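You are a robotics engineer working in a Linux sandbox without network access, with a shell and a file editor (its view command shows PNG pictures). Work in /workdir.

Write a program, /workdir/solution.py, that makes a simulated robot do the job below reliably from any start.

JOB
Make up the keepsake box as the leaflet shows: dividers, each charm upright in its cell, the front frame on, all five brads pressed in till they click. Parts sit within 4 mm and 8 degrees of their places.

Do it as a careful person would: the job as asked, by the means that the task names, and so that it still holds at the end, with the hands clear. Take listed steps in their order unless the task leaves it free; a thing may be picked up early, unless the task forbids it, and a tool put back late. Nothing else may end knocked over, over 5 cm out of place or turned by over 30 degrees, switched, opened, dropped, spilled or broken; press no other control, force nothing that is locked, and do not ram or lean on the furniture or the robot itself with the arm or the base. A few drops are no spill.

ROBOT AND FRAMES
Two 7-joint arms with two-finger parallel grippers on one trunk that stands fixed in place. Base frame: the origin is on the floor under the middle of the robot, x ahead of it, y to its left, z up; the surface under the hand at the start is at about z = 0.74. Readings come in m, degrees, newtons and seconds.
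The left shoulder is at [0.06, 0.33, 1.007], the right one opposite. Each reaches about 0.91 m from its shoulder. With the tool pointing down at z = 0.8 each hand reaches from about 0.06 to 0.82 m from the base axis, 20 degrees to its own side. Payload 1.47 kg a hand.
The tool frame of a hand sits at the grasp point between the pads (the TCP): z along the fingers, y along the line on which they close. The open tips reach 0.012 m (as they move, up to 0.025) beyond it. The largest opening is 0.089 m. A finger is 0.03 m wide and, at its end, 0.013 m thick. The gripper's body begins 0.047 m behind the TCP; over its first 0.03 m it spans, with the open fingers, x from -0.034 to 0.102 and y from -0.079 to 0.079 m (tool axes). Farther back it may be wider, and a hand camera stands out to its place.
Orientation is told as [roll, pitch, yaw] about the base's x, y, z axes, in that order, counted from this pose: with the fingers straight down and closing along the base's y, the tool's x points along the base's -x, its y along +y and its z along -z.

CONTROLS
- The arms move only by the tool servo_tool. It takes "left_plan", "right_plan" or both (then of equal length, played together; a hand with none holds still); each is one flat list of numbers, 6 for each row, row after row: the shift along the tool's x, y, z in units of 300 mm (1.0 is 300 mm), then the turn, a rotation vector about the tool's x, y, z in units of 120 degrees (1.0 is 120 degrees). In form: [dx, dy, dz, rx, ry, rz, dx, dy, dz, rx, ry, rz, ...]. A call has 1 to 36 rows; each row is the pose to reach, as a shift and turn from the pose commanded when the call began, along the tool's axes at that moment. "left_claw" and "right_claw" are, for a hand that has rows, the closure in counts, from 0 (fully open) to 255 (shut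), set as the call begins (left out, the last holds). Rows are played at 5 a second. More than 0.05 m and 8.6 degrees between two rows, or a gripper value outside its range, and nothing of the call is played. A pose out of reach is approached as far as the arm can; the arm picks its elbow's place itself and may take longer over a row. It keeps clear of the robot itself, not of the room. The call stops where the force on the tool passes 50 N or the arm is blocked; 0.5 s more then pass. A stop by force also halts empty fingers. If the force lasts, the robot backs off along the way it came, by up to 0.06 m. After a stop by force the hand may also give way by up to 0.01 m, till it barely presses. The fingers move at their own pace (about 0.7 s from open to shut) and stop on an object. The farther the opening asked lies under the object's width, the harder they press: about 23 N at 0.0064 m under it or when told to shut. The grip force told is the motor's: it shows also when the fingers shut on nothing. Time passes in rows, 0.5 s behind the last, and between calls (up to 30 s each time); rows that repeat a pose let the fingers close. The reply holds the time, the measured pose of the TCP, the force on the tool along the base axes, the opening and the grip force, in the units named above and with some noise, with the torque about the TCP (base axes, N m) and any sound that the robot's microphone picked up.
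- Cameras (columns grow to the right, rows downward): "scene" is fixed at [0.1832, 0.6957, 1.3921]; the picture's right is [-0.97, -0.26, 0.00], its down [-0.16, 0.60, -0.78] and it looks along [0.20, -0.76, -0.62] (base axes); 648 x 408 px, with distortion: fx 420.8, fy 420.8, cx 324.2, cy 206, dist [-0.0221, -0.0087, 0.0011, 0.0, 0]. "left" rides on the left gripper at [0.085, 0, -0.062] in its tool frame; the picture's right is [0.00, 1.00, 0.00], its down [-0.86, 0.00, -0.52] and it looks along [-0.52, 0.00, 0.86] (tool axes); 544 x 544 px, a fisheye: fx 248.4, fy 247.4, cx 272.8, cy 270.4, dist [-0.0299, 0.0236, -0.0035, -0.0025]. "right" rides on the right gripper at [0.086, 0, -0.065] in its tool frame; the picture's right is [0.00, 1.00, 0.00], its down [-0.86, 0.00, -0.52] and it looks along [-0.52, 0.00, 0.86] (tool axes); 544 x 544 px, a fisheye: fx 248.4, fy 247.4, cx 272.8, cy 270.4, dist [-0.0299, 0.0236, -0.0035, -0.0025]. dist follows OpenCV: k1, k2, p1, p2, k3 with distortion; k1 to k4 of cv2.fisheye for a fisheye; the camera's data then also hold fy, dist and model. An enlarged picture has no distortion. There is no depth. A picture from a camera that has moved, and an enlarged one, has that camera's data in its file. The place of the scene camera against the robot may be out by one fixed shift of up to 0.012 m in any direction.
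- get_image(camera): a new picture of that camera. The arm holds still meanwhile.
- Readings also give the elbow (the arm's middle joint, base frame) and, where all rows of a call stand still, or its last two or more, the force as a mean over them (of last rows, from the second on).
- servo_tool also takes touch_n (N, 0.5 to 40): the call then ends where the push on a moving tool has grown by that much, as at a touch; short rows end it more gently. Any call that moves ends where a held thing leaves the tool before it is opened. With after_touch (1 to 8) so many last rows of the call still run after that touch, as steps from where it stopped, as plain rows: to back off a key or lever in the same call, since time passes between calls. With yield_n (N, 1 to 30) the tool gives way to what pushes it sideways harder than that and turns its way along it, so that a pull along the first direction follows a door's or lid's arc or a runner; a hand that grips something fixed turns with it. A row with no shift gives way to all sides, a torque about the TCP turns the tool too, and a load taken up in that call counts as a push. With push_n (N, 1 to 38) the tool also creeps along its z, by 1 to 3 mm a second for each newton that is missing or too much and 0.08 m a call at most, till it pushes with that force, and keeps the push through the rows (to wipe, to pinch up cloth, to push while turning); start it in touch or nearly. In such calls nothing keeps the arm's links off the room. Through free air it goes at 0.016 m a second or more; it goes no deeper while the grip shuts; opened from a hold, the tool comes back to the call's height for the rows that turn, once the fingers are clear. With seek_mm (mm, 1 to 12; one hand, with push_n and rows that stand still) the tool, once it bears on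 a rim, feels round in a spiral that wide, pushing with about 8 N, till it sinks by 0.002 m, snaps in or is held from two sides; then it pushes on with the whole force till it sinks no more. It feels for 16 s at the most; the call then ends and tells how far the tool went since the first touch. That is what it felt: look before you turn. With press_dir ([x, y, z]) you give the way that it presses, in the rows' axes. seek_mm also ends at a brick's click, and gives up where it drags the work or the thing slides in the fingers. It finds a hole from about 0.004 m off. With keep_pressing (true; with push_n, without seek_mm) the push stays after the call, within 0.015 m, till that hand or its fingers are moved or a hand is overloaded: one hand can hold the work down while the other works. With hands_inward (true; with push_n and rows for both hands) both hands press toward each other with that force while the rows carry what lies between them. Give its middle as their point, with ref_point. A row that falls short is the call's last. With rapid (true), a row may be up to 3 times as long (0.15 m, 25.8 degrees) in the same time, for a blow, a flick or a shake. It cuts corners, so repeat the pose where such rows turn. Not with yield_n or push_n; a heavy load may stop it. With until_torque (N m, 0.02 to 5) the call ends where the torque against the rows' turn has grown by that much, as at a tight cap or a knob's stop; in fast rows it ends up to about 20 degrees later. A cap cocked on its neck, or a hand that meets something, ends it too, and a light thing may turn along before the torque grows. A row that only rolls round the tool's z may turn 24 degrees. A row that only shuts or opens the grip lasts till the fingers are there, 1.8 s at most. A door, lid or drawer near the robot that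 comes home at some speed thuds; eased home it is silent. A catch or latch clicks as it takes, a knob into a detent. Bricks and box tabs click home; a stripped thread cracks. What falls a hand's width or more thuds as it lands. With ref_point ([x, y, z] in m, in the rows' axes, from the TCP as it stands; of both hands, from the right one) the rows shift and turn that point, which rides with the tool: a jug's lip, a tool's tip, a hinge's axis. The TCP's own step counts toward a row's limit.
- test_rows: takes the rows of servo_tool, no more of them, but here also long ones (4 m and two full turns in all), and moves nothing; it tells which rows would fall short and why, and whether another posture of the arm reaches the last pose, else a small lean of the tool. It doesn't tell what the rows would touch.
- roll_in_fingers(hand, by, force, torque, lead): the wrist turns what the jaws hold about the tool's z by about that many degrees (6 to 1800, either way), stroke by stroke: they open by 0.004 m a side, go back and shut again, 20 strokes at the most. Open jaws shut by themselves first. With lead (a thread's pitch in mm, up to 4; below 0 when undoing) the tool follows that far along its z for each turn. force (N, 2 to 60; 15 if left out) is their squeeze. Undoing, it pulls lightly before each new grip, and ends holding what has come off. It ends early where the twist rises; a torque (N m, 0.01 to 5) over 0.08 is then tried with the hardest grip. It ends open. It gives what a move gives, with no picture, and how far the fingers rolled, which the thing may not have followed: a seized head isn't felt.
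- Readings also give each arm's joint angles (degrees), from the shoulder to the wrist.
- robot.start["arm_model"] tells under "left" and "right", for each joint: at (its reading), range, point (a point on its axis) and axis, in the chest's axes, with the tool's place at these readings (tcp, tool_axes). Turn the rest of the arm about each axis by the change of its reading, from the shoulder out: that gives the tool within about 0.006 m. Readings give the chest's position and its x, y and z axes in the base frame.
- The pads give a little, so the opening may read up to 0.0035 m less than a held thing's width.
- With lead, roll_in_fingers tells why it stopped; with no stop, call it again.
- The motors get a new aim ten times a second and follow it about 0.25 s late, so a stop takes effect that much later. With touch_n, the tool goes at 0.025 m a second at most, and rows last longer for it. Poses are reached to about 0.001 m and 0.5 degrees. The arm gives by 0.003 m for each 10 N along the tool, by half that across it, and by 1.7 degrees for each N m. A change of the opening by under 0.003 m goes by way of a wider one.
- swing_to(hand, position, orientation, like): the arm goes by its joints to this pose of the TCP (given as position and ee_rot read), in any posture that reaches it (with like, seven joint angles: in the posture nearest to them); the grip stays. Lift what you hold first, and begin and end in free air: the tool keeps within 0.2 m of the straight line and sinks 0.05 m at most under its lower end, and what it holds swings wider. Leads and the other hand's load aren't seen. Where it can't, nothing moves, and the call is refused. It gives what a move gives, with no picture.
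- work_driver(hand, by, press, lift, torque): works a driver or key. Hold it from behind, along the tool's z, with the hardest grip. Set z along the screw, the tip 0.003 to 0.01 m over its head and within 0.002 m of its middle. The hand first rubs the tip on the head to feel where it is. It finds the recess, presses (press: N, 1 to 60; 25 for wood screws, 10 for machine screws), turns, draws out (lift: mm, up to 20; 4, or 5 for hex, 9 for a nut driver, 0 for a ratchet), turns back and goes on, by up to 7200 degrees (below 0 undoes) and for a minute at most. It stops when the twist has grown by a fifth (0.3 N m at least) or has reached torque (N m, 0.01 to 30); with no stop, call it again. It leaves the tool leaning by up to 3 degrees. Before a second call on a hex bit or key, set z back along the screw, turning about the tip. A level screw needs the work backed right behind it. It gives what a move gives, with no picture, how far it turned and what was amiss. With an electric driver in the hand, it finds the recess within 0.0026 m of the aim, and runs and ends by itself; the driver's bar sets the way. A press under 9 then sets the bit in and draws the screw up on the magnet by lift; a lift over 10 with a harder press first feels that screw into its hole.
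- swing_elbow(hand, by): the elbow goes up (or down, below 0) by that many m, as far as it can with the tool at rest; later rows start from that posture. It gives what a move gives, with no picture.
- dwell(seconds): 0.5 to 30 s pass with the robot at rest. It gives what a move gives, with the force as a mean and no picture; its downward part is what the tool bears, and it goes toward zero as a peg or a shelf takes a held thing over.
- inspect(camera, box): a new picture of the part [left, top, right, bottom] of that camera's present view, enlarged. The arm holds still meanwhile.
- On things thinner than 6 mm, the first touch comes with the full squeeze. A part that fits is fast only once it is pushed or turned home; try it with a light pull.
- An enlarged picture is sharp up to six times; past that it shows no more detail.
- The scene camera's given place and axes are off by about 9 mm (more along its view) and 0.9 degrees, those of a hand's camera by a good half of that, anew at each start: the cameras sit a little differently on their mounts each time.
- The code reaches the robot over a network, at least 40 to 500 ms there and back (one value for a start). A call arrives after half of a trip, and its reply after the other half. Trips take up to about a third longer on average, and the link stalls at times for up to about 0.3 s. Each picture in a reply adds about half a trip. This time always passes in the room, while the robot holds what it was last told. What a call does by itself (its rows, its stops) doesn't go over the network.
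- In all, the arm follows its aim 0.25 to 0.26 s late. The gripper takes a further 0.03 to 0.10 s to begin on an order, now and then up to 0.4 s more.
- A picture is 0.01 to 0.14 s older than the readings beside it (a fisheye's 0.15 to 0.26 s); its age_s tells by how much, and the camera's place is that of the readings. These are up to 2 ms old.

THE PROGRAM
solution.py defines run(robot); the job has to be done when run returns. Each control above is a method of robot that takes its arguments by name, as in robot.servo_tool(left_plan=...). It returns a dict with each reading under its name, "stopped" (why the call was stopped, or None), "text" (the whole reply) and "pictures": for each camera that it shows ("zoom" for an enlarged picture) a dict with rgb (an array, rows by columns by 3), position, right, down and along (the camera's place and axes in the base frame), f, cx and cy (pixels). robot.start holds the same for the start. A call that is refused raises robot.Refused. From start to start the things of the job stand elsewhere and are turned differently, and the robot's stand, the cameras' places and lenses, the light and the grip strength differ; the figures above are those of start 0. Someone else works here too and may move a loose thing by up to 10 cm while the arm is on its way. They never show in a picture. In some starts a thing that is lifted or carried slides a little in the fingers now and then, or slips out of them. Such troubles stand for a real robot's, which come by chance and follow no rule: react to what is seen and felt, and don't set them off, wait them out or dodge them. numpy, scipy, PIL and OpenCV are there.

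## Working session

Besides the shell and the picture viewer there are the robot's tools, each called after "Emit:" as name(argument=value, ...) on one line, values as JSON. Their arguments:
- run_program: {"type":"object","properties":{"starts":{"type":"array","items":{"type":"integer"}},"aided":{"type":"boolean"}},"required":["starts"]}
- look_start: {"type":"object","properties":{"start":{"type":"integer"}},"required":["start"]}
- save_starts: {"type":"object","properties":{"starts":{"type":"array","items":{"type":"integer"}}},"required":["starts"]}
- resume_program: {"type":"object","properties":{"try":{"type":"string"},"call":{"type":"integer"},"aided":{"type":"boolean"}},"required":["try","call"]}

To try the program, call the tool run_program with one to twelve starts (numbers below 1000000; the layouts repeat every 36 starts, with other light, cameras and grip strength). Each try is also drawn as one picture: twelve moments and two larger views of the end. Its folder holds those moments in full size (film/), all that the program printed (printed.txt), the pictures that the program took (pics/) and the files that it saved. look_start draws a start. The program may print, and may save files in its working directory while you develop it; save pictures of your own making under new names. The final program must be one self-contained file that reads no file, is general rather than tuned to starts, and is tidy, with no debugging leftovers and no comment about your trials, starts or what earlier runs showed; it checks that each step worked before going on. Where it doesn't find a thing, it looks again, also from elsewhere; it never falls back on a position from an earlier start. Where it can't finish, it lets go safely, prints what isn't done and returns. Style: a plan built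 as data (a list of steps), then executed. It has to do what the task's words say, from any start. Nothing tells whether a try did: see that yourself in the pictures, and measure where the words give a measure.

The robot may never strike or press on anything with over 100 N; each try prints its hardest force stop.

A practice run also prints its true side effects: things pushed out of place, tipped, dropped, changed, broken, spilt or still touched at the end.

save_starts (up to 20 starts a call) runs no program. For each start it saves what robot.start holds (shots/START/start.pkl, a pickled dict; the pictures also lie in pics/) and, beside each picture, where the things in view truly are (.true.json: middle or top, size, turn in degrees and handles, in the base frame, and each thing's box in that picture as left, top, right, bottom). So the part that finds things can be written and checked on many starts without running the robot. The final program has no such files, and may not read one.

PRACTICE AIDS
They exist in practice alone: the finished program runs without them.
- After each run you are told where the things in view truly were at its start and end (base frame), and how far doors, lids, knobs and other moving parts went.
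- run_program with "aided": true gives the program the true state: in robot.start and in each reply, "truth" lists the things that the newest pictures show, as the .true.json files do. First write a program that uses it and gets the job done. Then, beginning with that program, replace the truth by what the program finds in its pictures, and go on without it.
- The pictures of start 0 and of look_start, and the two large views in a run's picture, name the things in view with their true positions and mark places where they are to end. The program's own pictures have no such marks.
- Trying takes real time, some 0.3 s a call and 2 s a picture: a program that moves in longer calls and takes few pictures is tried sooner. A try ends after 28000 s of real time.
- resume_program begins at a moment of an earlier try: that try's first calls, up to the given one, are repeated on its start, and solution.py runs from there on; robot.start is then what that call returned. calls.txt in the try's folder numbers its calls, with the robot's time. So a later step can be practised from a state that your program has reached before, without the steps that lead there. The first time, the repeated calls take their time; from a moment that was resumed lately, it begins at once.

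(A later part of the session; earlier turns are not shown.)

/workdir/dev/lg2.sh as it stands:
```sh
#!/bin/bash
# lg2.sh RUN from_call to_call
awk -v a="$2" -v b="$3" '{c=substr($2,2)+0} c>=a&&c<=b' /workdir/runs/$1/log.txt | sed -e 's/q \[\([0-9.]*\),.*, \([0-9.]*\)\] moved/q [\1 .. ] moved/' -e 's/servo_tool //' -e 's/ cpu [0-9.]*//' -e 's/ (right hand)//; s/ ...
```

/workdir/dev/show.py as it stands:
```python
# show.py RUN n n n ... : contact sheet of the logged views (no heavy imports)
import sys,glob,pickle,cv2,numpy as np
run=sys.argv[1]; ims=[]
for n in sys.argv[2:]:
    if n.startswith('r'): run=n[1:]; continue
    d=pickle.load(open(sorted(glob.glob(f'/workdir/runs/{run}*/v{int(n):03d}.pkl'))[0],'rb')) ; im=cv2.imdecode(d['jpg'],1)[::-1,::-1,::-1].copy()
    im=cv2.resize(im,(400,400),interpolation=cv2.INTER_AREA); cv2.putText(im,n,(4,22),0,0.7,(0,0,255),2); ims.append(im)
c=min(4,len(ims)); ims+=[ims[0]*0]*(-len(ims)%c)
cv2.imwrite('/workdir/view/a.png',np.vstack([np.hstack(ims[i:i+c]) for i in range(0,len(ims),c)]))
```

```bash
cd /workdir; for d in runs/021_start*; do echo "== $d"; awk '/#### check the div/{p=1;printf "A:"} /#### check the whole/{p=1;printf "\nB:"} /#### front|#### clear|#### .*divider$|#### .*charm$/{if(!/check/)p=0} p&&/homefit/{printf " %s", $(NF-5)} p&&/=fit /{printf " [%s %s]",$4,$(NF-7)}' $d/log.txt | head -2; echo; done; dev/lg2.sh 021_start14 450 472 | cut -c1-150
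```

```text
== runs/021_start1
A: 0.81 0.73 0.75 0.73 0.66 0.83 0.71 0.81 0.67 0.83 0.69 0.74 0.69
B: 0.88 0.69 0.72 0.68 [short 0.83] 0.73 [short 0.87] 0.57 0.66 0.76 0.60 0.54 [heart 0.58] 0.79 0.67 [key 0.70] 0.55 [flower 0.70] 0.73 0.72 0.70 0.77 0.69 0.61
== runs/021_start14
A: 0.65 0.64 0.64 0.62 0.69 0.75 0.67 0.61 0.62 0.65 0.62 [key 0.72] 0.65 0.36 [camera 0.70]A: 0.73 0.59 0.60 0.76 0.60 0.63 0.72 [bird 0.73] 0.69 0.63 0.76 0.67 0.67 0.53 [camera 0.64]
B: 0.92 0.73 0.68 0.80 [short 0.84] 0.76 [short 0.91] 0.87 0.74 0.79 0.74 0.60 0.69 0.80 0.64 0.69 0.80 0.88 0.79 0.85 0.78

== runs/021_start21
A: 0.79 0.71 0.79 0.65 0.63 0.55 [balloon 0.75] 0.74 0.72 0.68 0.51 [birdcage 0.79] 0.62 0.62 0.59
B: 0.92 0.76 0.66 0.82 0.87 0.58 0.74 0.59 0.88 0.62 0.62 0.70 0.68 0.63 0.81 0.74 0.84 0.80 0.82
== runs/021_start25
A: 0.71 0.75 0.73 0.71 0.72 0.68 0.78 0.71 0.72 0.66 0.68 0.64 0.61
B: 0.87 0.61 0.69 0.74 [short 0.85] 0.68 0.77 0.54 [balloon 0.67] 0.75 0.65 0.53 [heart 0.60] 0.69 0.66 0.60 [flower 0.73] 0.49 [camera 0.71] 0.82 0.85 [brass 0.84] 0.77 0.84 [brass 0.83] 0.74
== runs/021_start27
A: 0.68 0.73 0.69 0.65 0.72 0.69 0.78 0.70 0.52 [heart 0.74] 0.71 0.79 0.65 0.61
B: 0.85 0.66 0.64 0.67 [short 0.81] 0.73 0.66 0.72 0.69 [bird 0.92] 0.58 0.59 0.60 0.62 0.45 [flower 0.61] 0.41 [camera 0.61] 0.76 0.63 0.73 0.60 0.70

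== runs/021_start29
A: 0.78 0.74 0.69 0.69 0.68 0.63 0.69 0.77 0.69 0.73 0.60 0.61 0.69 [camera 0.81]
B: 0.89 0.70 0.71 0.78 0.77 0.72 0.83 0.79 0.85 0.58 0.70 0.62 0.65 0.60 0.80 0.64 0.77 0.69 0.73
== runs/021_start31
A: 0.69 0.68 0.63 0.71 0.64 0.63 0.59 0.79 0.70 0.65 0.70 0.54 [flower 0.74] 0.53 [camera 0.75]
B: 0.84 0.67 0.75 0.71 0.68 0.75 0.64 0.69 0.63 0.56 0.59 0.56 0.59 0.61 0.83 0.87 0.68 0.88 0.82
== runs/021_start33
A: 0.79 0.82 0.79 0.85 0.65 0.83 0.75 0.81 0.83 0.77 0.78 0.69 0.69
B: 0.88 0.74 0.72 0.12 [short 0.77] 0.80 0.59 0.77 0.80 0.68 0.73 0.60 0.80 0.69 0.60 0.77 0.75 0.78 0.83 0.74
== runs/021_start34
A: 0.76 0.82 0.67 0.67 0.70 0.68 0.66 0.69 0.68 0.68 0.68 0.66 0.57
B: 0.90 0.74 0.82 0.78 0.75 0.59 0.64 0.73 0.62 0.76 0.72 0.67 0.63 0.59 0.77 0.76 0.75 0.68 0.69
== runs/021_start35
A: 0.76 0.71 0.79 0.77 0.65 0.67 [balloon 0.72] 0.66 0.73 0.81 0.81 0.65 0.64 0.68
B: 0.99 0.72 0.80 0.81 0.19 [short 0.89] 0.62 [snowflake 0.73] 0.77 0.73 0.81 0.75 0.80 0.78 0.83 0.68 0.81 0.84 0.79 0.78 0.85

== runs/021_start4
A: 0.67 0.70 0.71 0.70 0.73 0.76 0.71 0.65 [cat 0.72] 0.58 0.58 0.61 0.57 0.64 [camera 0.85]
B: 0.91 0.74 0.71 0.79 0.79 0.58 0.78 0.75 0.82 0.75 0.72 0.72 0.70 0.69 [camera 0.80] 0.82 0.75 0.73 0.72 0.75
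== runs/021_start8
A: 0.73 0.74 0.79 0.72 0.72 0.67 0.80 0.73 0.72 0.66 0.69 0.66 0.63
B: 0.95 0.69 0.80 0.75 [short 0.88] 0.73 [short 0.85] 0.84 0.67 [balloon 0.83] 0.78 0.80 0.58 0.73 0.83 0.74 0.68 0.81 0.81 0.78 0.84 0.78

c452 move_box (0.3 0.7 0.0 h0.0 l0.0)
c452 homefit long divider v148 q 0.65 (24.8 -1.1 5.2 h-0.0 l0.0)
c452 homefit long divider v148 q 0.64 (-27.0 0.3 6.0 h0.1 l8.5)
c452 homefit short divider v148 q 0.64 (0.1 28.4 7.1 h-0.1 l0.0)
c452 homefit short divider v148 q 0.62 (-0.2 -29.0 7.6 h-0.3 l0.0)
c452 homefit snowflake charm v148 q 0.69 (48.9 55.8 6.0 h-0.0 l0.0)
c452 homefit balloon charm v148 q 0.75 (49.4 0.5 6.7 h0.3 l0.0)
c452 homefit bird charm v148 q 0.67 (48.6 -57.0 5.0 h0.5 l0.0)
c452 homefit cat charm v148 q 0.61 (-0.9 57.8 5.1 h-0.2 l0.0)
c452 homefit heart charm v148 q 0.62 (-0.8 -0.1 5.0 h0.3 l0.0)
c452 homefit birdcage charm v148 q 0.65 (-1.8 -57.3 6.1 h0.2 l0.0)
c452 homefit key charm v148 q 0.62 (-49.4 57.6 7.7 h0.4 l2.2)
c458 =fit key charm v[149, 150] q 0.72 (-51.6 57.9 6.8 h0.4 l4.4)
c458 homefit flower charm v150 q 0.65 (-49.0 -1.4 7.2 h-180.0 l0.0)
c458 homefit camera charm v150 q 0.36 (-50.5 -58.5 5.0 h0.1 l0.0)
c464 =fit camera charm v[151, 152] q 0.70 (-50.6 -58.6 5.0 h0.1 l0.0)
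c464 !!PRINT check the dividers and charms: out of place: key charm
c464 install #### key charm
c464 =next_move right cost 3.0 w 28 slant 6->10 final True goal (-49.0 57.0 5.0 h0.0 l0.0) tip [-0.7814  0.     17.9316]
c464 pick key charm (-51.6 57.9 6.8 h0.4 l4.4)
c468 hoverfit v153 q 0.75 (-52.2 58.0 6.7 h-0.0 l4.3)
c469 > r {t4.0} tool (-53.2 56.9 48.9 h-0.1 l5.9) w 36.1 F [-0.4, -0.6, 0.0]  []
c471 =pick True w 27.9
```

```bash
cd /workdir; grep -n "key charm" runs/021_start14/log.txt | cut -c1-160 | head; dev/lg2.sh 021_start14 672 702 | cut -c1-150 | grep -v "homefit.*charm\|homefit.*brad"; python3 dev/show.py 021_start14 148 149 150 153
```

```text
68: 168.3 c96     cand key charm 0.87 (-75.0 -223.3 7.5 h-0.0 l0.0)
69: 168.3 c97     =fit key charm v[44] q 0.92 (-76.0 -224.5 0.0 h-25.2 l0.0) cpu 0.4
307: 777.9 c393  install #### key charm
309: 777.9 c393   pick key charm (-78.0 -225.7 0.0 h-25.2 l0.0)
323: 810.6 c411   homefit key charm v136 q 0.88 (-50.3 57.5 5.0 h0.0 l0.0)
373: 896.3 c452   homefit key charm v148 q 0.62 (-49.4 57.6 7.7 h0.4 l2.2)
374: 911.7 c458   =fit key charm v[149, 150] q 0.72 (-51.6 57.9 6.8 h0.4 l4.4) cpu 12.0
378: 931.9 c464  !!PRINT check the dividers and charms: out of place: key charm
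380: 931.9 c464  install #### key charm
382: 931.9 c464   pick key charm (-51.6 57.9 6.8 h0.4 l4.4)
c672 move_box (-0.0 -0.5 0.0 h0.1 l0.0)
c672 homefit front frame v203 q 0.92 (0.4 0.2 17.1 h-0.0 l0.0)
c672 move_box (0.4 0.2 0.1 h-0.0 l0.0)
c672 homefit long divider v203 q 0.73 (24.1 0.1 5.0 h0.0 l0.0)
c672 homefit long divider v203 q 0.68 (-25.1 -1.3 5.6 h-0.0 l0.0)
c672 homefit short divider v203 q 0.80 (-0.6 28.8 8.3 h-0.1 l0.0)
c678 =fit short divider v[204, 205] q 0.84 (3.0 26.2 7.2 h-0.1 l11.1)
c678 homefit short divider v205 q 0.76 (-1.0 -27.0 25.1 h-9.4 l180.0)
c684 =fit short divider v[206, 207] q 0.91 (-3.9 -29.1 6.8 h0.0 l0.0)
c684 !!PRINT check the whole box: out of place: short divider, short divider
c684 install #### left short divider
c684 =next_move None
c690 =fit short divider v[208, 209] q 0.86 (5.6 25.8 5.9 h-0.1 l11.1)
c690 drag 
c690 !!PRINT left short divider: the fingertips cannot be set on the short divider
c690 install #### left short divider
c690 =next_move None
c696 =fit short divider v[210, 211] q 0.86 (-0.6 26.2 7.7 h-0.1 l11.1)
c696 =next_move None
c702 =fit short divider v[212, 213] q 0.86 (-0.3 26.1 6.1 h-0.1 l11.1)
c702 drag 
c702 !!PRINT left short divider: the fingertips cannot be set on the short divider
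c702 install #### left short divider
```

View /workdir/view/a.png

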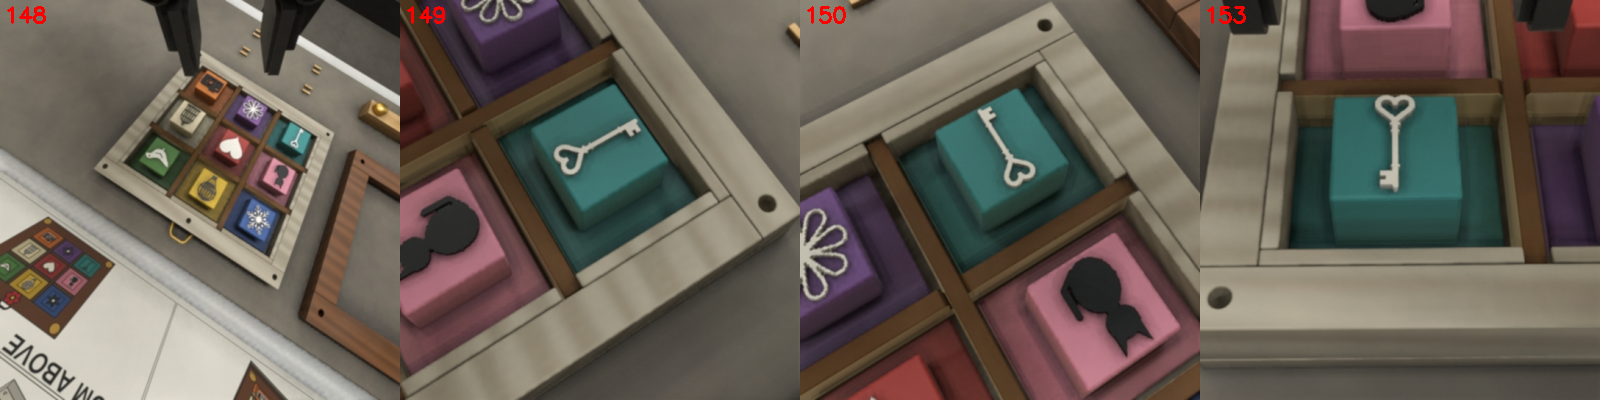

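```bash
cd /workdir; cat dev/lg2.sh; echo ---14; dev/lg2.sh 021_start14 272 290 | cut -c1-140; echo ---27; dev/lg2.sh 021_start27 255 266 | cut -c1-140;  echo ---31; dev/lg2.sh 021_start31 246 257 | cut -c1-140; dev/lg2.sh 021_start31 420 475 | cut -c1-160
```

```text
#!/bin/bash
# lg2.sh RUN from_call to_call
awk -v a="$2" -v b="$3" '{c=substr($2,2)+0} c>=a&&c<=b' /workdir/runs/$1/log.txt | sed -e 's/q \[\([0-9.]*\),.*, \([0-9.]*\)\] moved/q [\1 .. ] moved/' -e 's/servo_tool //' -e 's/ cpu [0-9.]*//' -e 's/ (right hand)//; s/ (left hand)//' -e "s/'touch_n': /t/; s/'push_n': /p/; s/'seek_mm': /s/" -e 's/^ *\([0-9]*\)\.[0-9] \(c[0-9]*\) */\2 /' | grep -v -E '=fit_holes|=box_in_place v[0-9]* True|let_go|free_hands|=release_pose|set_down|put_aside' | cut -c1-140
---14
c274 hold v97 q [0.91] moved [-0.3  0.1  0.5] [0.2 1.4 0.3]
c275 > r {t4.0} tool (38.1 56.5 73.2 h-0.0 l21.3) w 28.0 F [0.7, 0.2, -0.1]  []
c276 > r {t4.0} tool (38.4 57.2 47.6 h0.5 l21.4) w 28.0 F [-0.1, 0.4, 0.0]  []
c279 =box_in_place v98 False
c279 find_box 
c282 =spot_box 3.60
c283 move_box (0.3 4.2 -0.0 h0.6 l0.0)
c289 =fit snowflake charm v[101, 102] q 0.73 (49.0 55.3 5.4 h-0.1 l0.0)
c289 install #### balloon charm
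c289 =next_move right cost 3.3 w 28 slant 10->10 final True goal (49.0 0.0 5.0 h0.0 l0.0) tip [-0.7814  0.     17.9316]
c289 pick balloon charm (-160.1 -438.5 -9.0 h-101.1 l0.0)
---27
c255 > r {t4.0} tool (37.9 57.1 48.3 h-0.3 l21.1) w 28.1 F [-0.6, -0.6, 0.4]  []
c258 =box_in_place v92 False
c258 find_box 
c261 =spot_box 3.60
c262 move_box (0.0 2.8 -0.1 h0.4 l0.0)
---31
c246 > r {t4.0} tool (47.0 57.5 46.2 h0.3 l1.2) w 27.9 F [0.1, -0.4, 0.5]  []
c249 =box_in_place v92 False
c249 find_box 
c252 =spot_box 3.60
c253 move_box (0.6 2.9 -0.0 h0.3 l0.0)
c421 hoverfit v143 q 0.94 (7.0 240.7 -0.4 h-0.6 l0.9)
c422 > r {t4.0} tool (-74.9 207.6 33.2 h89.5 l14.6) w 32.1 F [0.2, -0.3, -0.4]  []
c424 =pick True w 23.6
c428 hold v145 q [0.85] moved [-0.3 -0.1 -0.1] [ 0.5 -0.5 -0. ]
c428 move_box (0.2 0.2 0.0 h-0.1 l0.0)
c429 > r {t4.0} tool (-82.0 -35.3 75.2 h89.7 l14.6) w 23.6 F [-0.1, 1.2, -0.6]  []
c430 > r {t4.0} tool (-81.9 -34.3 57.3 h89.8 l14.6) w 23.6 F [0.4, 0.1, 0.9] row 13: TOUCH []
c431 > r {t4.0} tool (-81.9 -34.3 57.3 h89.8 l14.6) w 23.6 F [-0.1, -0.3, 0.3] row 3: TOUCH []
c432 > r {p3} tool (-81.9 -35.1 51.9 h89.9 l14.8) w 23.6 F [-1.5, 0.5, 0.2]  []
c433 > r {t4.0} tool (-81.8 -35.2 50.5 h90.0 l14.7) w 23.6 F [-0.5, 1.1, 1.4]  []
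c441 =fit front frame v[146, 147] q 0.87 (2.6 -0.6 19.0 h0.3 l1.5)
c441 !!PRINT front frame: the front frame does not sit right
c441 install #### front frame
c441 =next_move right cost 3.0 w 24 slant 15->15 final True goal (0.0 0.0 17.0 h0.0 l0.0) tip [81.9    27.7235  7.1022]
c441 pick front frame (2.6 -0.6 19.0 h0.3 l1.5)
c445 hoverfit v148 q 0.90 (2.5 -0.9 18.9 h0.3 l1.5)
c446 > r {t4.0} tool (84.2 33.4 52.3 h90.0 l15.1) w 31.8 F [0.1, 0.7, 0.3]  []
c448 =pick True w 23.6
c452 hold v150 q [0.83] moved [ 0.3 -0.  -0.2] [-0.6 -0.2 -0.2]
c452 =box_in_place v149 False
c452 find_box 
c457 =spot_box 3.41
c458 move_box (4.7 -0.5 0.1 h1.0 l0.0)
c461 > r {} tool (54.3 -217.8 166.6 h89.6 l10.0) w 0.1 F [-0.8, 2.8, -1.1] row 14: the held thing left the tool ['heard: thud']
c461 !!PRINT front frame: the front frame slipped out of the fingers
c462 install #### front frame
c464 sweep right (54.3 -217.8 0.0 h-1.5 l0.0) keen False v153
c465 cand front frame 0.53 (-99.7 -363.7 6.0 h-1.5 l0.0)
c466 =fit front frame v[154] q 0.95 (-100.1 -372.7 -0.2 h-1.6 l4.6)
c466 =sweep ['front frame']
c472 =fit front frame v[155, 156] q 0.89 (-100.7 -372.7 -0.3 h-1.7 l4.6)
c472 =next_move right cost 2.7 w 24 slant 10->15 final True goal (0.0 0.0 17.0 h0.0 l0.0) tip [ 81.9    -29.2765   7.1022]
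c472 pick front frame (-100.7 -372.7 -0.3 h-1.7 l4.6)
```

```bash
cd /workdir; for s in 14 27 31; do echo --- $s; awk '/#### right short/{p=1} /#### balloon/{p=0} p' runs/021_start$s/log.txt | grep "fit_holes\|box_in_place\|TOUCH\|push_n\|####\|next_move\|homefit\|=fit " | tail -14 | cut -c8-150; done
```

```text
--- 14
c789   =next_move None cpu 3.8
c795   =fit long divider v[245, 246] q 0.80 (23.8 -0.6 7.4 h-0.4 l2.4) cpu 17.2
c795  install #### far long divider
c795   =next_move None cpu 4.0
c801   =fit long divider v[247, 248] q 0.82 (22.9 -0.9 7.4 h-0.4 l2.4) cpu 1.3
c801  install #### far long divider
c801   =next_move None cpu 3.9
c807   =fit long divider v[249, 250] q 0.80 (23.0 -1.0 7.4 h-0.4 l2.4) cpu 1.3
c807  install #### far long divider
c807   =next_move None cpu 4.2
c813   =fit long divider v[251, 252] q 0.80 (23.2 -0.9 7.4 h-0.5 l2.4) cpu 15.8
c813  install #### far long divider
c813   =next_move None cpu 3.9
c819   =fit long divider v[253, 254] q 0.81 (23.1 -0.2 7.4 h-0.4 l2.4) cpu 1.3
--- 27
c641   =fit heart charm v[198, 199] q 0.62 (-1.4 -1.2 6.0 h-0.3 l0.0) cpu 15.6
c641   homefit birdcage charm v199 q 0.57 (-1.1 -57.2 5.0 h0.2 l0.0)
c641   homefit key charm v199 q 0.62 (-48.9 55.3 7.4 h-0.5 l0.0)
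c641   homefit flower charm v199 q 0.47 (-51.9 0.3 5.0 h-180.0 l0.0)
c647   =fit flower charm v[200, 201] q 0.63 (-50.6 -0.3 5.1 h-0.2 l0.0) cpu 12.6
c647   homefit camera charm v201 q 0.51 (-48.9 -57.8 5.0 h-1.2 l0.0)
c653   =fit camera charm v[202, 203] q 0.62 (-49.9 -58.3 5.0 h-0.6 l0.0) cpu 10.8
c653   homefit flower brad v203 q 0.79 (80.6 -0.6 35.0 h30.5 l0.0)
c653   homefit brass brad v203 q 0.73 (-83.5 93.7 31.8 h-0.4 l0.0)
c653   homefit brass brad v203 q 0.63 (81.2 -94.8 32.6 h-0.5 l0.0)
c653   homefit brass brad v203 q 0.78 (81.6 93.1 33.7 h0.8 l0.0)
c653   homefit brass brad v203 q 0.84 (-84.0 -94.6 30.9 h-0.5 l0.0)
c659   =fit brass brad v[204, 205] q 0.83 (-83.0 -94.6 33.9 h-0.6 l0.0) cpu 0.2
c659  clear_the_hands #### clear the hands
--- 31
c220    =fit_holes 4 (0.4 0.9 -0.1 h-0.0 l0.0) mis 0.11 cpu 0.0
c220   =box_in_place v84 True cpu 1.2
c222     > r servo_tool {'touch_n': 4.0} tool (0.8 -28.6 47.9 h-179.8 l0.9) w 4.9 F [-0.2, 0.2, 0.1] row 9 (right hand): TOUCH []
c226    =fit_holes 4 (0.3 0.1 -0.0 h0.1 l0.0) mis 0.10 cpu 0.0
c226   =box_in_place v86 True cpu 1.1
c232   =fit short divider v[87, 88] q 0.89 (-2.5 -29.0 5.0 h0.2 l0.0) cpu 1.0
c232  install #### snowflake charm
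c232   =next_move right cost 2.9 w 28 slant 15->0 final True goal (49.0 57.0 5.0 h0.0 l0.0) tip [ 0.  0. 15.] cpu 0.3
c244    =fit_holes 3 (-0.5 -1.0 -0.1 h-0.0 l0.0) mis 0.09 cpu 0.0
c244   =box_in_place v90 True cpu 1.3
c249    =fit_holes 2 (0.4 2.6 -0.0 h0.3 l0.0) mis 0.04 cpu 0.0
c249   =box_in_place v92 False cpu 1.3
c253    =fit_holes 5 (0.6 2.9 -0.0 h0.3 l0.0) mis 0.08 cpu 0.0
c259   =fit snowflake charm v[95, 96] q 0.72 (47.9 56.5 5.5 h-179.7 l0.0) cpu 10.5
```

```bash
cd /workdir; f(){ echo "--- $1"; dev/lg2.sh 021_start$1 $2 $3 | cut -c1-140; }; f 21 250 268; f 29 226 243; f 29 282 325; f 4 392 412; f 1 640 655
```

```text
--- 21
c252 hoverfit v91 q 0.90 (213.3 -357.6 -8.9 h-4.1 l0.1)
c253 > r {t4.0} tool (213.8 -357.5 32.9 h175.5 l0.1) w 36.0 F [0.8, 0.4, -0.7]  []
c262 =fit bird charm v[92, 93] q 0.17 (192.7 -362.6 14.4 h-179.0 l118.0)
c265 =fit bird charm v[92, 93, 94] q 0.17 (195.9 -372.7 14.9 h-3.5 l180.0)
c265 !!PRINT bird charm: the fingers did not close on the bird charm
c265 install #### bird charm
c267 sweep right (213.3 -357.6 0.0 h-0.1 l0.0) keen False v95
c268 cand bird charm 0.70 (170.0 -377.5 7.5 h-0.1 l0.0)
--- 29
c228 hoverfit v84 q 0.86 (-95.3 -139.0 0.1 h-5.7 l0.1)
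c229 > l {t4.0} tool (-95.3 -138.7 42.4 h-5.7 l0.0) w 36.1 F [0.6, 0.5, 1.1]  []
c238 =fit balloon charm v[85, 86] q 0.00 (-486.1 -3.7 -748.6 h0.1 l0.0)
c241 =fit balloon charm v[85, 86, 87] q 0.00 (-486.1 -3.7 -748.6 h0.1 l0.0)
c241 !!PRINT balloon charm: the fingers did not close on the balloon charm
c241 install #### balloon charm
c243 sweep left (-95.3 -138.9 0.0 h0.1 l0.0) keen False v88
--- 29
c283 =fit bird charm v[98, 99] q 0.86 (13.9 -231.9 1.5 h78.0 l0.2)
c289 =fit birdcage charm v[100, 101] q 0.81 (-49.8 -249.3 0.1 h-177.9 l0.0)
c295 =fit camera charm v[102, 103] q 0.87 (42.7 -312.8 1.9 h102.2 l0.0)
c295 !!PRINT bird charm: the fingers met something on their way to the bird charm
c295 install #### bird charm
c295 =next_move right cost 2.7 w 28 slant 0->0 final True goal (49.0 -57.0 5.0 h0.0 l0.0) tip [ 0.  0. 18.]
c295 pick bird charm (13.9 -231.9 1.5 h78.0 l0.2)
c299 hoverfit v104 q 0.90 (14.3 -231.9 1.4 h78.0 l0.1)
c300 > r {t4.0} tool (14.3 -232.8 44.2 h167.7 l0.2) w 35.9 F [0.2, -1.0, -0.4]  []
c302 =pick True w 27.9
c303 > r {} tool (48.2 -99.3 102.5 h107.0 l0.0) w 0.1 F [-0.9, 1.9, -0.9] row 10: the held thing left the tool []
c303 !!PRINT bird charm: the bird charm slipped out of the fingers
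c304 install #### bird charm
c306 sweep right (48.2 -99.3 0.0 h0.2 l0.0) keen False v105
c307 cand bird charm 0.76 (36.9 -176.0 18.4 h0.2 l0.0)
c308 =fit bird charm v[106] q 0.83 (27.8 -181.7 20.8 h-134.6 l108.5)
c308 =sweep ['bird charm']
c314 =fit bird charm v[107, 108] q 0.79 (28.1 -182.0 21.4 h-134.2 l110.0)
c314 =next_move right cost 12.5 PASS w 50 slant 10->60 final False goal (-106.2 -4.6 88.0 h-134.8 l60.0) tip [-1.299  0.     2.25 ]
c314 pick bird charm (28.1 -182.0 21.4 h-134.2 l110.0)
c318 hoverfit v109 q 0.88 (27.6 -182.7 21.5 h-134.3 l109.9)
c319 > r {t4.0} tool (25.2 -184.8 40.2 h-134.0 l9.9) w 58.1 F [0.3, 0.7, -0.3]  []
c321 =pick True w 49.6
c321 hand_over 
c325 hold v111 q [0.72 .. ] moved [ 1.  -0.1  0.6] [-0.   2.2 -0.1]
--- 4
c394 =fit camera charm v[132, 133] q 0.85 (-47.6 -57.2 6.4 h-0.0 l0.4)
c394 install #### front frame
c394 =next_move right cost 2.8 w 24 slant 15->15 final True goal (0.0 0.0 17.0 h0.0 l0.0) tip [-81.9    -27.7235   7.1022]
c394 pick front frame (4.5 240.7 0.0 h-0.1 l0.0)
c398 hoverfit v134 q 0.97 (4.3 240.5 -0.4 h-0.0 l0.8)
c399 > r {t4.0} tool (-77.6 207.3 44.4 h89.7 l14.7) w 32.0 F [-0.3, 0.2, 0.2] row 12: TOUCH []
c400 > r {t4.0} tool (-77.2 207.2 44.4 h89.7 l14.6) w 32.0 F [0.3, -0.3, 0.4] row 2: TOUCH []
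c407 =fit front frame v[135, 136] q 0.89 (30.5 216.4 0.1 h-0.5 l0.0)
c407 !!PRINT front frame: the fingers met something on their way to the front frame
c407 install #### front frame
c407 =next_move right cost 2.8 w 24 slant 15->15 final True goal (0.0 0.0 17.0 h0.0 l0.0) tip [-81.9     29.2765   7.1022]
c407 pick front frame (30.5 216.4 0.1 h-0.5 l0.0)
c411 hoverfit v137 q 0.94 (31.0 216.3 -0.1 h-0.6 l0.5)
c412 > r {t4.0} tool (-50.1 241.2 29.9 h89.6 l14.7) w 32.0 F [0.4, -0.8, 0.8]  []
--- 1
c642 hoverfit v201 q 0.68 (-155.4 195.5 29.3 h-20.0 l180.0)
c643 > l {t4.0} tool (-137.5 200.6 53.7 h-165.2 l30.0) w 12.3 F [1.4, -0.1, -0.3]  []
c652 =fit brass brad v[202, 203] q 0.91 (-155.3 196.1 21.5 h-0.2 l0.0)
c652 !!PRINT near right brad: the fingers did not close on the brass brad
c652 install #### near right brad
c652 =next_move left cost 2.1 w 18 slant 0->0 final True goal (-82.0 -94.0 34.0 h-90.0 l0.0) tip [0.  0.  1.5]
c652 pick brass brad (-155.3 196.1 21.5 h-0.2 l0.0)
```

```bash
cd /workdir; f(){ echo "--- $1"; dev/lg2.sh 021_start$1 $2 $3 | cut -c1-140; }; f 33 172 300 | grep -v "cand\|sweep\|> . {p"; f 1 205 262 | grep -v "cand\|sweep\|> . {p"
```

```text
--- 33
c172 > r {} tool (-139.7 -0.1 80.1 h90.0 l0.5) w 0.0 F [1.1, 0.8, -0.8] row 8: the held thing left the tool []
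c172 !!PRINT left short divider: the short divider slipped out of the fingers
c173 install #### left short divider
c177 =fit short divider v[71] q 0.95 (-141.1 0.0 1.6 h90.1 l35.0)
c183 =fit short divider v[72, 73] q 0.89 (-141.0 -0.3 1.7 h90.1 l35.0)
c183 =next_move None
c189 =fit short divider v[74, 75] q 0.91 (-141.3 -0.3 1.6 h90.0 l35.0)
c189 drag 
c193 > r {t4.0} tool (-134.2 -1.8 46.4 h90.1 l0.2) w 0.0 F [0.0, -0.1, -0.4]  []
c194 > r {t1.5} tool (-134.8 -1.2 38.0 h90.1 l0.1) w 0.0 F [-0.2, 0.9, 1.2] row 10: TOUCH []
c202 =fit short divider v[77] q 0.83 (-145.2 -2.9 0.5 h90.0 l4.5)
c208 =fit short divider v[78, 79] q 0.92 (-138.0 -3.0 1.6 h90.0 l39.1)
c208 =next_move None
c214 =fit short divider v[80, 81] q 0.91 (-137.7 -3.1 1.8 h90.1 l39.1)
c214 drag 
c218 > r {t4.0} tool (-144.9 -7.3 45.8 h89.7 l0.3) w 0.0 F [0.0, 0.0, -0.7]  []
c219 > r {t1.5} tool (-144.7 -7.2 38.0 h89.7 l0.3) w 0.0 F [-0.5, -0.4, 0.6] row 11: TOUCH []
c226 =fit short divider v[83] q 0.93 (-133.6 -2.3 3.8 h90.2 l4.2)
c232 =fit short divider v[84, 85] q 0.91 (-141.0 -2.6 2.0 h90.1 l37.6)
c232 =next_move None
c238 =fit short divider v[86, 87] q 0.92 (-141.1 -2.7 1.6 h90.1 l37.5)
c238 drag 
c242 > r {t4.0} tool (-134.5 -4.9 45.9 h89.7 l0.1) w 0.0 F [-0.8, 0.4, 0.3]  []
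c243 > r {t1.5} tool (-134.1 -4.6 38.1 h89.8 l0.0) w 0.0 F [0.0, 0.7, -0.4] row 12: TOUCH []
c250 =fit short divider v[89] q 0.97 (-144.0 0.2 1.3 h90.1 l2.6)
c256 =fit short divider v[90, 91] q 0.96 (-137.9 -0.3 1.6 h-89.8 l29.7)
c256 =next_move left cost 4.3 w 5 slant 30->0 final True goal (-0.0 28.5 5.0 h0.0 l0.0) tip [ 0.  0. 11.]
c256 pick short divider (-137.9 -0.3 1.6 h-89.8 l29.7)
c262 hoverfit v92 q 0.95 (-138.0 -0.3 1.6 h-90.0 l29.8)
c263 > l {t4.0} tool (-156.5 -0.1 32.6 h89.8 l29.8) w 13.6 F [0.7, 0.0, 0.0]  []
c272 =fit short divider v[93, 94] q 0.93 (-139.8 -0.4 1.0 h90.0 l21.1)
c272 !!PRINT left short divider: the fingers did not close on the short divider
c272 install #### left short divider
c272 =next_move left cost 3.4 w 5 slant 23->10 final True goal (-0.0 28.5 5.0 h-180.0 l0.0) tip [ 0.3473 -0.     10.9696]
c272 pick short divider (-139.8 -0.4 1.0 h90.0 l21.1)
c276 hoverfit v95 q 0.85 (-139.3 -0.3 0.9 h90.3 l21.0)
c277 > l {t4.0} tool (-127.5 3.8 33.7 h-88.0 l23.0) w 13.9 F [0.3, -0.7, 0.1]  []
c279 =pick True w 4.8
c283 hold v97 q [0.87] moved [0.1 0.1 0. ] [ 0.1 -0.1 -0.1]
c283 move_box (-0.7 -0.3 0.0 h0.0 l0.0)
c284 > l {t4.0} tool (-4.2 28.6 65.8 h-0.1 l9.7) w 4.8 F [-0.7, 0.1, -0.2]  []
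c285 > l {t4.0} tool (-4.0 28.4 42.1 h-0.1 l9.7) w 4.8 F [1.1, 0.8, 0.9] row 15: TOUCH []
c286 > l {t4.0} tool (-4.0 28.4 42.0 h-0.1 l9.7) w 4.8 F [-1.3, 0.8, 4.3]  []
c289 move_box (0.0 0.1 0.0 h-0.1 l0.0)
c295 =fit short divider v[99, 100] q 0.89 (0.1 28.2 6.1 h0.1 l0.0)
c295 install #### right short divider
c295 =next_move left cost 1.7 w 5 slant 0->0 final True goal (0.0 -28.5 5.0 h0.0 l0.0) tip [0.  0.  3.5]
c295 pick short divider (-181.5 -0.8 0.0 h90.0 l0.0)
c299 hoverfit v101 q 0.93 (-180.5 -0.3 0.1 h90.2 l0.2)
c300 > l {t4.0} tool (-180.8 -0.1 28.5 h90.1 l0.3) w 14.1 F [0.3, -0.4, -0.5]  []
--- 1
c205 > r {} tool (-180.6 -0.0 83.5 h90.1 l0.3) w 0.0 F [0.1, -0.3, -1.2] row 8: the held thing left the tool []
c205 !!PRINT right short divider: the short divider slipped out of the fingers
c206 install #### right short divider
c210 =fit short divider v[81] q 0.86 (-174.1 -0.3 0.2 h90.1 l1.3)
c216 =fit short divider v[82, 83] q 0.89 (-182.3 -1.3 1.7 h90.1 l35.4)
c216 =next_move None
c222 =fit short divider v[84, 85] q 0.91 (-182.1 -1.5 1.7 h90.1 l35.4)
c222 drag 
c226 > r {t4.0} tool (-175.9 -3.6 46.7 h90.1 l0.1) w 0.0 F [-0.5, -0.2, 0.0]  []
c227 > r {t1.5} tool (-175.8 -3.6 38.0 h90.1 l0.1) w 0.0 F [-1.0, 0.9, 0.8] row 11: TOUCH []
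c234 =fit short divider v[87] q 0.93 (-177.7 -0.9 6.9 h-90.0 l93.6)
c240 =fit short divider v[88, 89] q 0.82 (-178.0 -0.7 5.9 h-89.7 l85.8)
c240 =next_move right cost 7.8 PASS w 14 slant 4->45 final False goal (-102.8 -3.6 71.8 h135.1 l45.0) tip [75.56 -2.5   7.  ]
c240 pick short divider (-178.0 -0.7 5.9 h-89.7 l85.8)
c244 hoverfit v90 q 0.87 (-178.1 -0.8 6.0 h-89.8 l85.9)
c245 > r {t4.0} tool (-183.2 -76.6 29.4 h90.2 l4.1) w 21.9 F [-0.3, 0.8, 0.1]  []
c247 =pick True w 14.1
c247 hand_over 
c251 hold v92 q [0.74 .. ] moved [-0.1 -0.2 -0.1] [-0.  -0.   0.1]
c256 hoverfit v94 q 0.74 (-102.3 -4.3 69.9 h134.9 l45.1)
c257 > l {t4.0} tool (-87.9 10.2 89.6 h134.8 l45.1) w 17.6 F [0.0, -0.8, -0.5]  []
```

```bash
cd /workdir; grep -n "brass brad" runs/021_start1/log.txt | grep "fit\|cand" | head -20 | cut -c1-140; for s in 1 4 14 25 27 31 35; do echo "-- $s"; grep -B12 -A8 "press_home" runs/021_start$s/log.txt | grep "####\|TOUCH\|snap\|next_move\|hold v\|press_home" | cut -c8-170 | sed -e 's/servo_tool //; s/ (right hand)//; s/ (left hand)//'; done | head -60
```

```text
26:  66.2 c41     cand brass brad 0.70 (-158.7 334.8 22.1 h0.1 l0.0)
27:  66.2 c42     =fit brass brad v[17] q 0.94 (-156.6 336.7 18.9 h-0.0 l0.0) cpu 0.2
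28:  66.2 c42     cand brass brad 0.70 (-158.5 191.5 22.1 h0.1 l0.0)
29:  66.2 c43     =fit brass brad v[18] q 0.81 (-157.1 193.9 28.5 h57.1 l180.0) cpu 0.9
30:  66.2 c43     cand brass brad 0.68 (-157.0 288.2 22.1 h0.1 l0.0)
31:  66.2 c44     =fit brass brad v[19] q 0.96 (-156.6 288.7 18.9 h0.2 l0.0) cpu 0.2
34:  93.5 c56    =fit brass brad v[22, 23] q 0.86 (-157.4 334.6 21.1 h-0.4 l0.0) cpu 0.1
35: 101.0 c62    =fit brass brad v[24, 25] q 0.81 (-157.4 194.0 29.3 h9.7 l180.0) cpu 0.2
36: 108.3 c68    =fit brass brad v[26, 27] q 0.91 (-157.3 287.9 21.5 h0.9 l0.0) cpu 0.2
49: 112.8 c76     cand brass brad 0.77 (-158.5 148.2 22.1 h0.1 l0.0)
50: 112.8 c77     =fit brass brad v[34] q 0.95 (-159.9 147.5 18.9 h0.2 l0.0) cpu 0.2
54: 181.5 c92    =fit brass brad v[38, 39] q 0.90 (-157.2 146.6 21.4 h2.3 l0.0) cpu 0.1
488:1210.4 c600   homefit brass brad v190 q 0.85 (82.9 94.8 32.3 h0.1 l0.0)
506:1251.0 c619   homefit brass brad v195 q 0.88 (82.6 -93.0 32.7 h0.5 l0.0)
524:1287.7 c638   homefit brass brad v200 q 0.86 (-81.1 95.1 33.4 h-0.2 l0.0)
530:1322.7 c652    =fit brass brad v[202, 203] q 0.91 (-155.3 196.1 21.5 h-0.2 l0.0) cpu 0.5
550:1357.7 c670   homefit brass brad v208 q 0.85 (-81.2 -93.5 33.1 h0.0 l0.0)
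575:1451.0 c706   homefit brass brad v220 q 0.70 (-81.6 95.5 32.0 h-2.5 l0.0)
576:1451.0 c706   homefit brass brad v220 q 0.77 (-81.7 -93.3 32.1 h1.1 l2.6)
577:1451.0 c706   homefit brass brad v220 q 0.69 (82.6 -93.3 32.6 h0.5 l0.0)
-- 1
c573   press_home 
c578      > r {'touch_n': 8} tool (81.7 -0.0 68.6 h120.3 l0.2) w 0.0 F [-0.2, 0.3, 1.5] row 15: TOUCH ['heard: snap']
c580  install #### far left brad
c580   =next_move left cost 2.4 w 18 slant 0->0 final True goal (82.0 94.0 34.0 h165.0 l0.0) tip [0.  0.  1.5] cpu 1.9
-- 4
c537   hold v168 q [0.77, 0.82, 0.65, 0.78, 0.61, 0.63, 0.66, 0.53, 0.65, 0.5] moved [ 0.3 -0.   0.1] [ 0.   2.6 -0. ]
c544   press_home 
c549      > l {'touch_n': 8} tool (-81.2 -95.4 69.3 h89.2 l0.1) w 0.1 F [0.2, 0.5, 0.9] row 14: TOUCH ['heard: snap']
c551  look_over #### check the whole box
-- 14
c575   hold v179 q [0.76, 0.8, 0.66, 0.76, 0.53, 0.61, 0.74, 0.44, 0.51, 0.39] moved [-0.2 -0.1  0.6] [ 0.   1.6 -0. ]
c582   press_home 
c587      > l {'touch_n': 8} tool (75.8 1.2 70.4 h-0.3 l13.9) w 0.1 F [-0.3, 0.2, 0.8] row 13: TOUCH ['heard: snap']
c589  install #### far left brad
c589   =next_move left cost 2.2 w 18 slant 0->0 final True goal (82.0 94.0 34.0 h0.0 l0.0) tip [0. 0. 3.] cpu 1.5
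-- 25
c490   hold v159 q [0.68, 0.73, 0.58, 0.6, 0.73, 0.61, 0.55, 0.34, 0.36, 0.33] moved [-0.1  0.2  0.1] [ 0.4  2.8 -0. ]
c497   press_home 
c502      > l {'touch_n': 8} tool (-82.7 -94.1 69.0 h-150.6 l0.3) w 0.1 F [-0.1, 1.0, 1.1] row 13: TOUCH ['heard: snap']
c504  look_over #### check the whole box
-- 27
c566   hold v176 q [0.79, 0.83, 0.61, 0.77, 0.82, 0.61, 0.63, 0.54, 0.55, 0.5] moved [0.2 0.1 0.3] [ 0.3  2.6 -0.2]
c573   press_home 
c578      > l {'touch_n': 8} tool (-82.1 -94.2 68.9 h121.5 l0.3) w 0.1 F [0.1, -0.8, 1.1] row 14: TOUCH ['heard: snap']
c580  look_over #### check the whole box
-- 31
c577   hold v184 q [0.8] moved [0.3 0.3 0.1] [-0.7  0.4  0.7]
c584   press_home 
c589      > l {'touch_n': 8} tool (-81.4 -94.2 69.3 h119.5 l0.3) w 0.0 F [-0.8, 0.4, 1.6] row 14: TOUCH ['heard: snap']
c591  look_over #### check the whole box
-- 35
c504   press_home 
c509      > l {'touch_n': 8} tool (81.9 -0.1 68.5 h-120.1 l0.1) w 0.0 F [-1.6, -0.1, 1.9] row 15: TOUCH ['heard: snap']
c511  install #### far left brad
c511   =next_move left cost 2.3 w 18 slant 3->0 final True goal (82.0 94.0 34.0 h-120.0 l0.0) tip [0. 0. 3.] cpu 1.1
```

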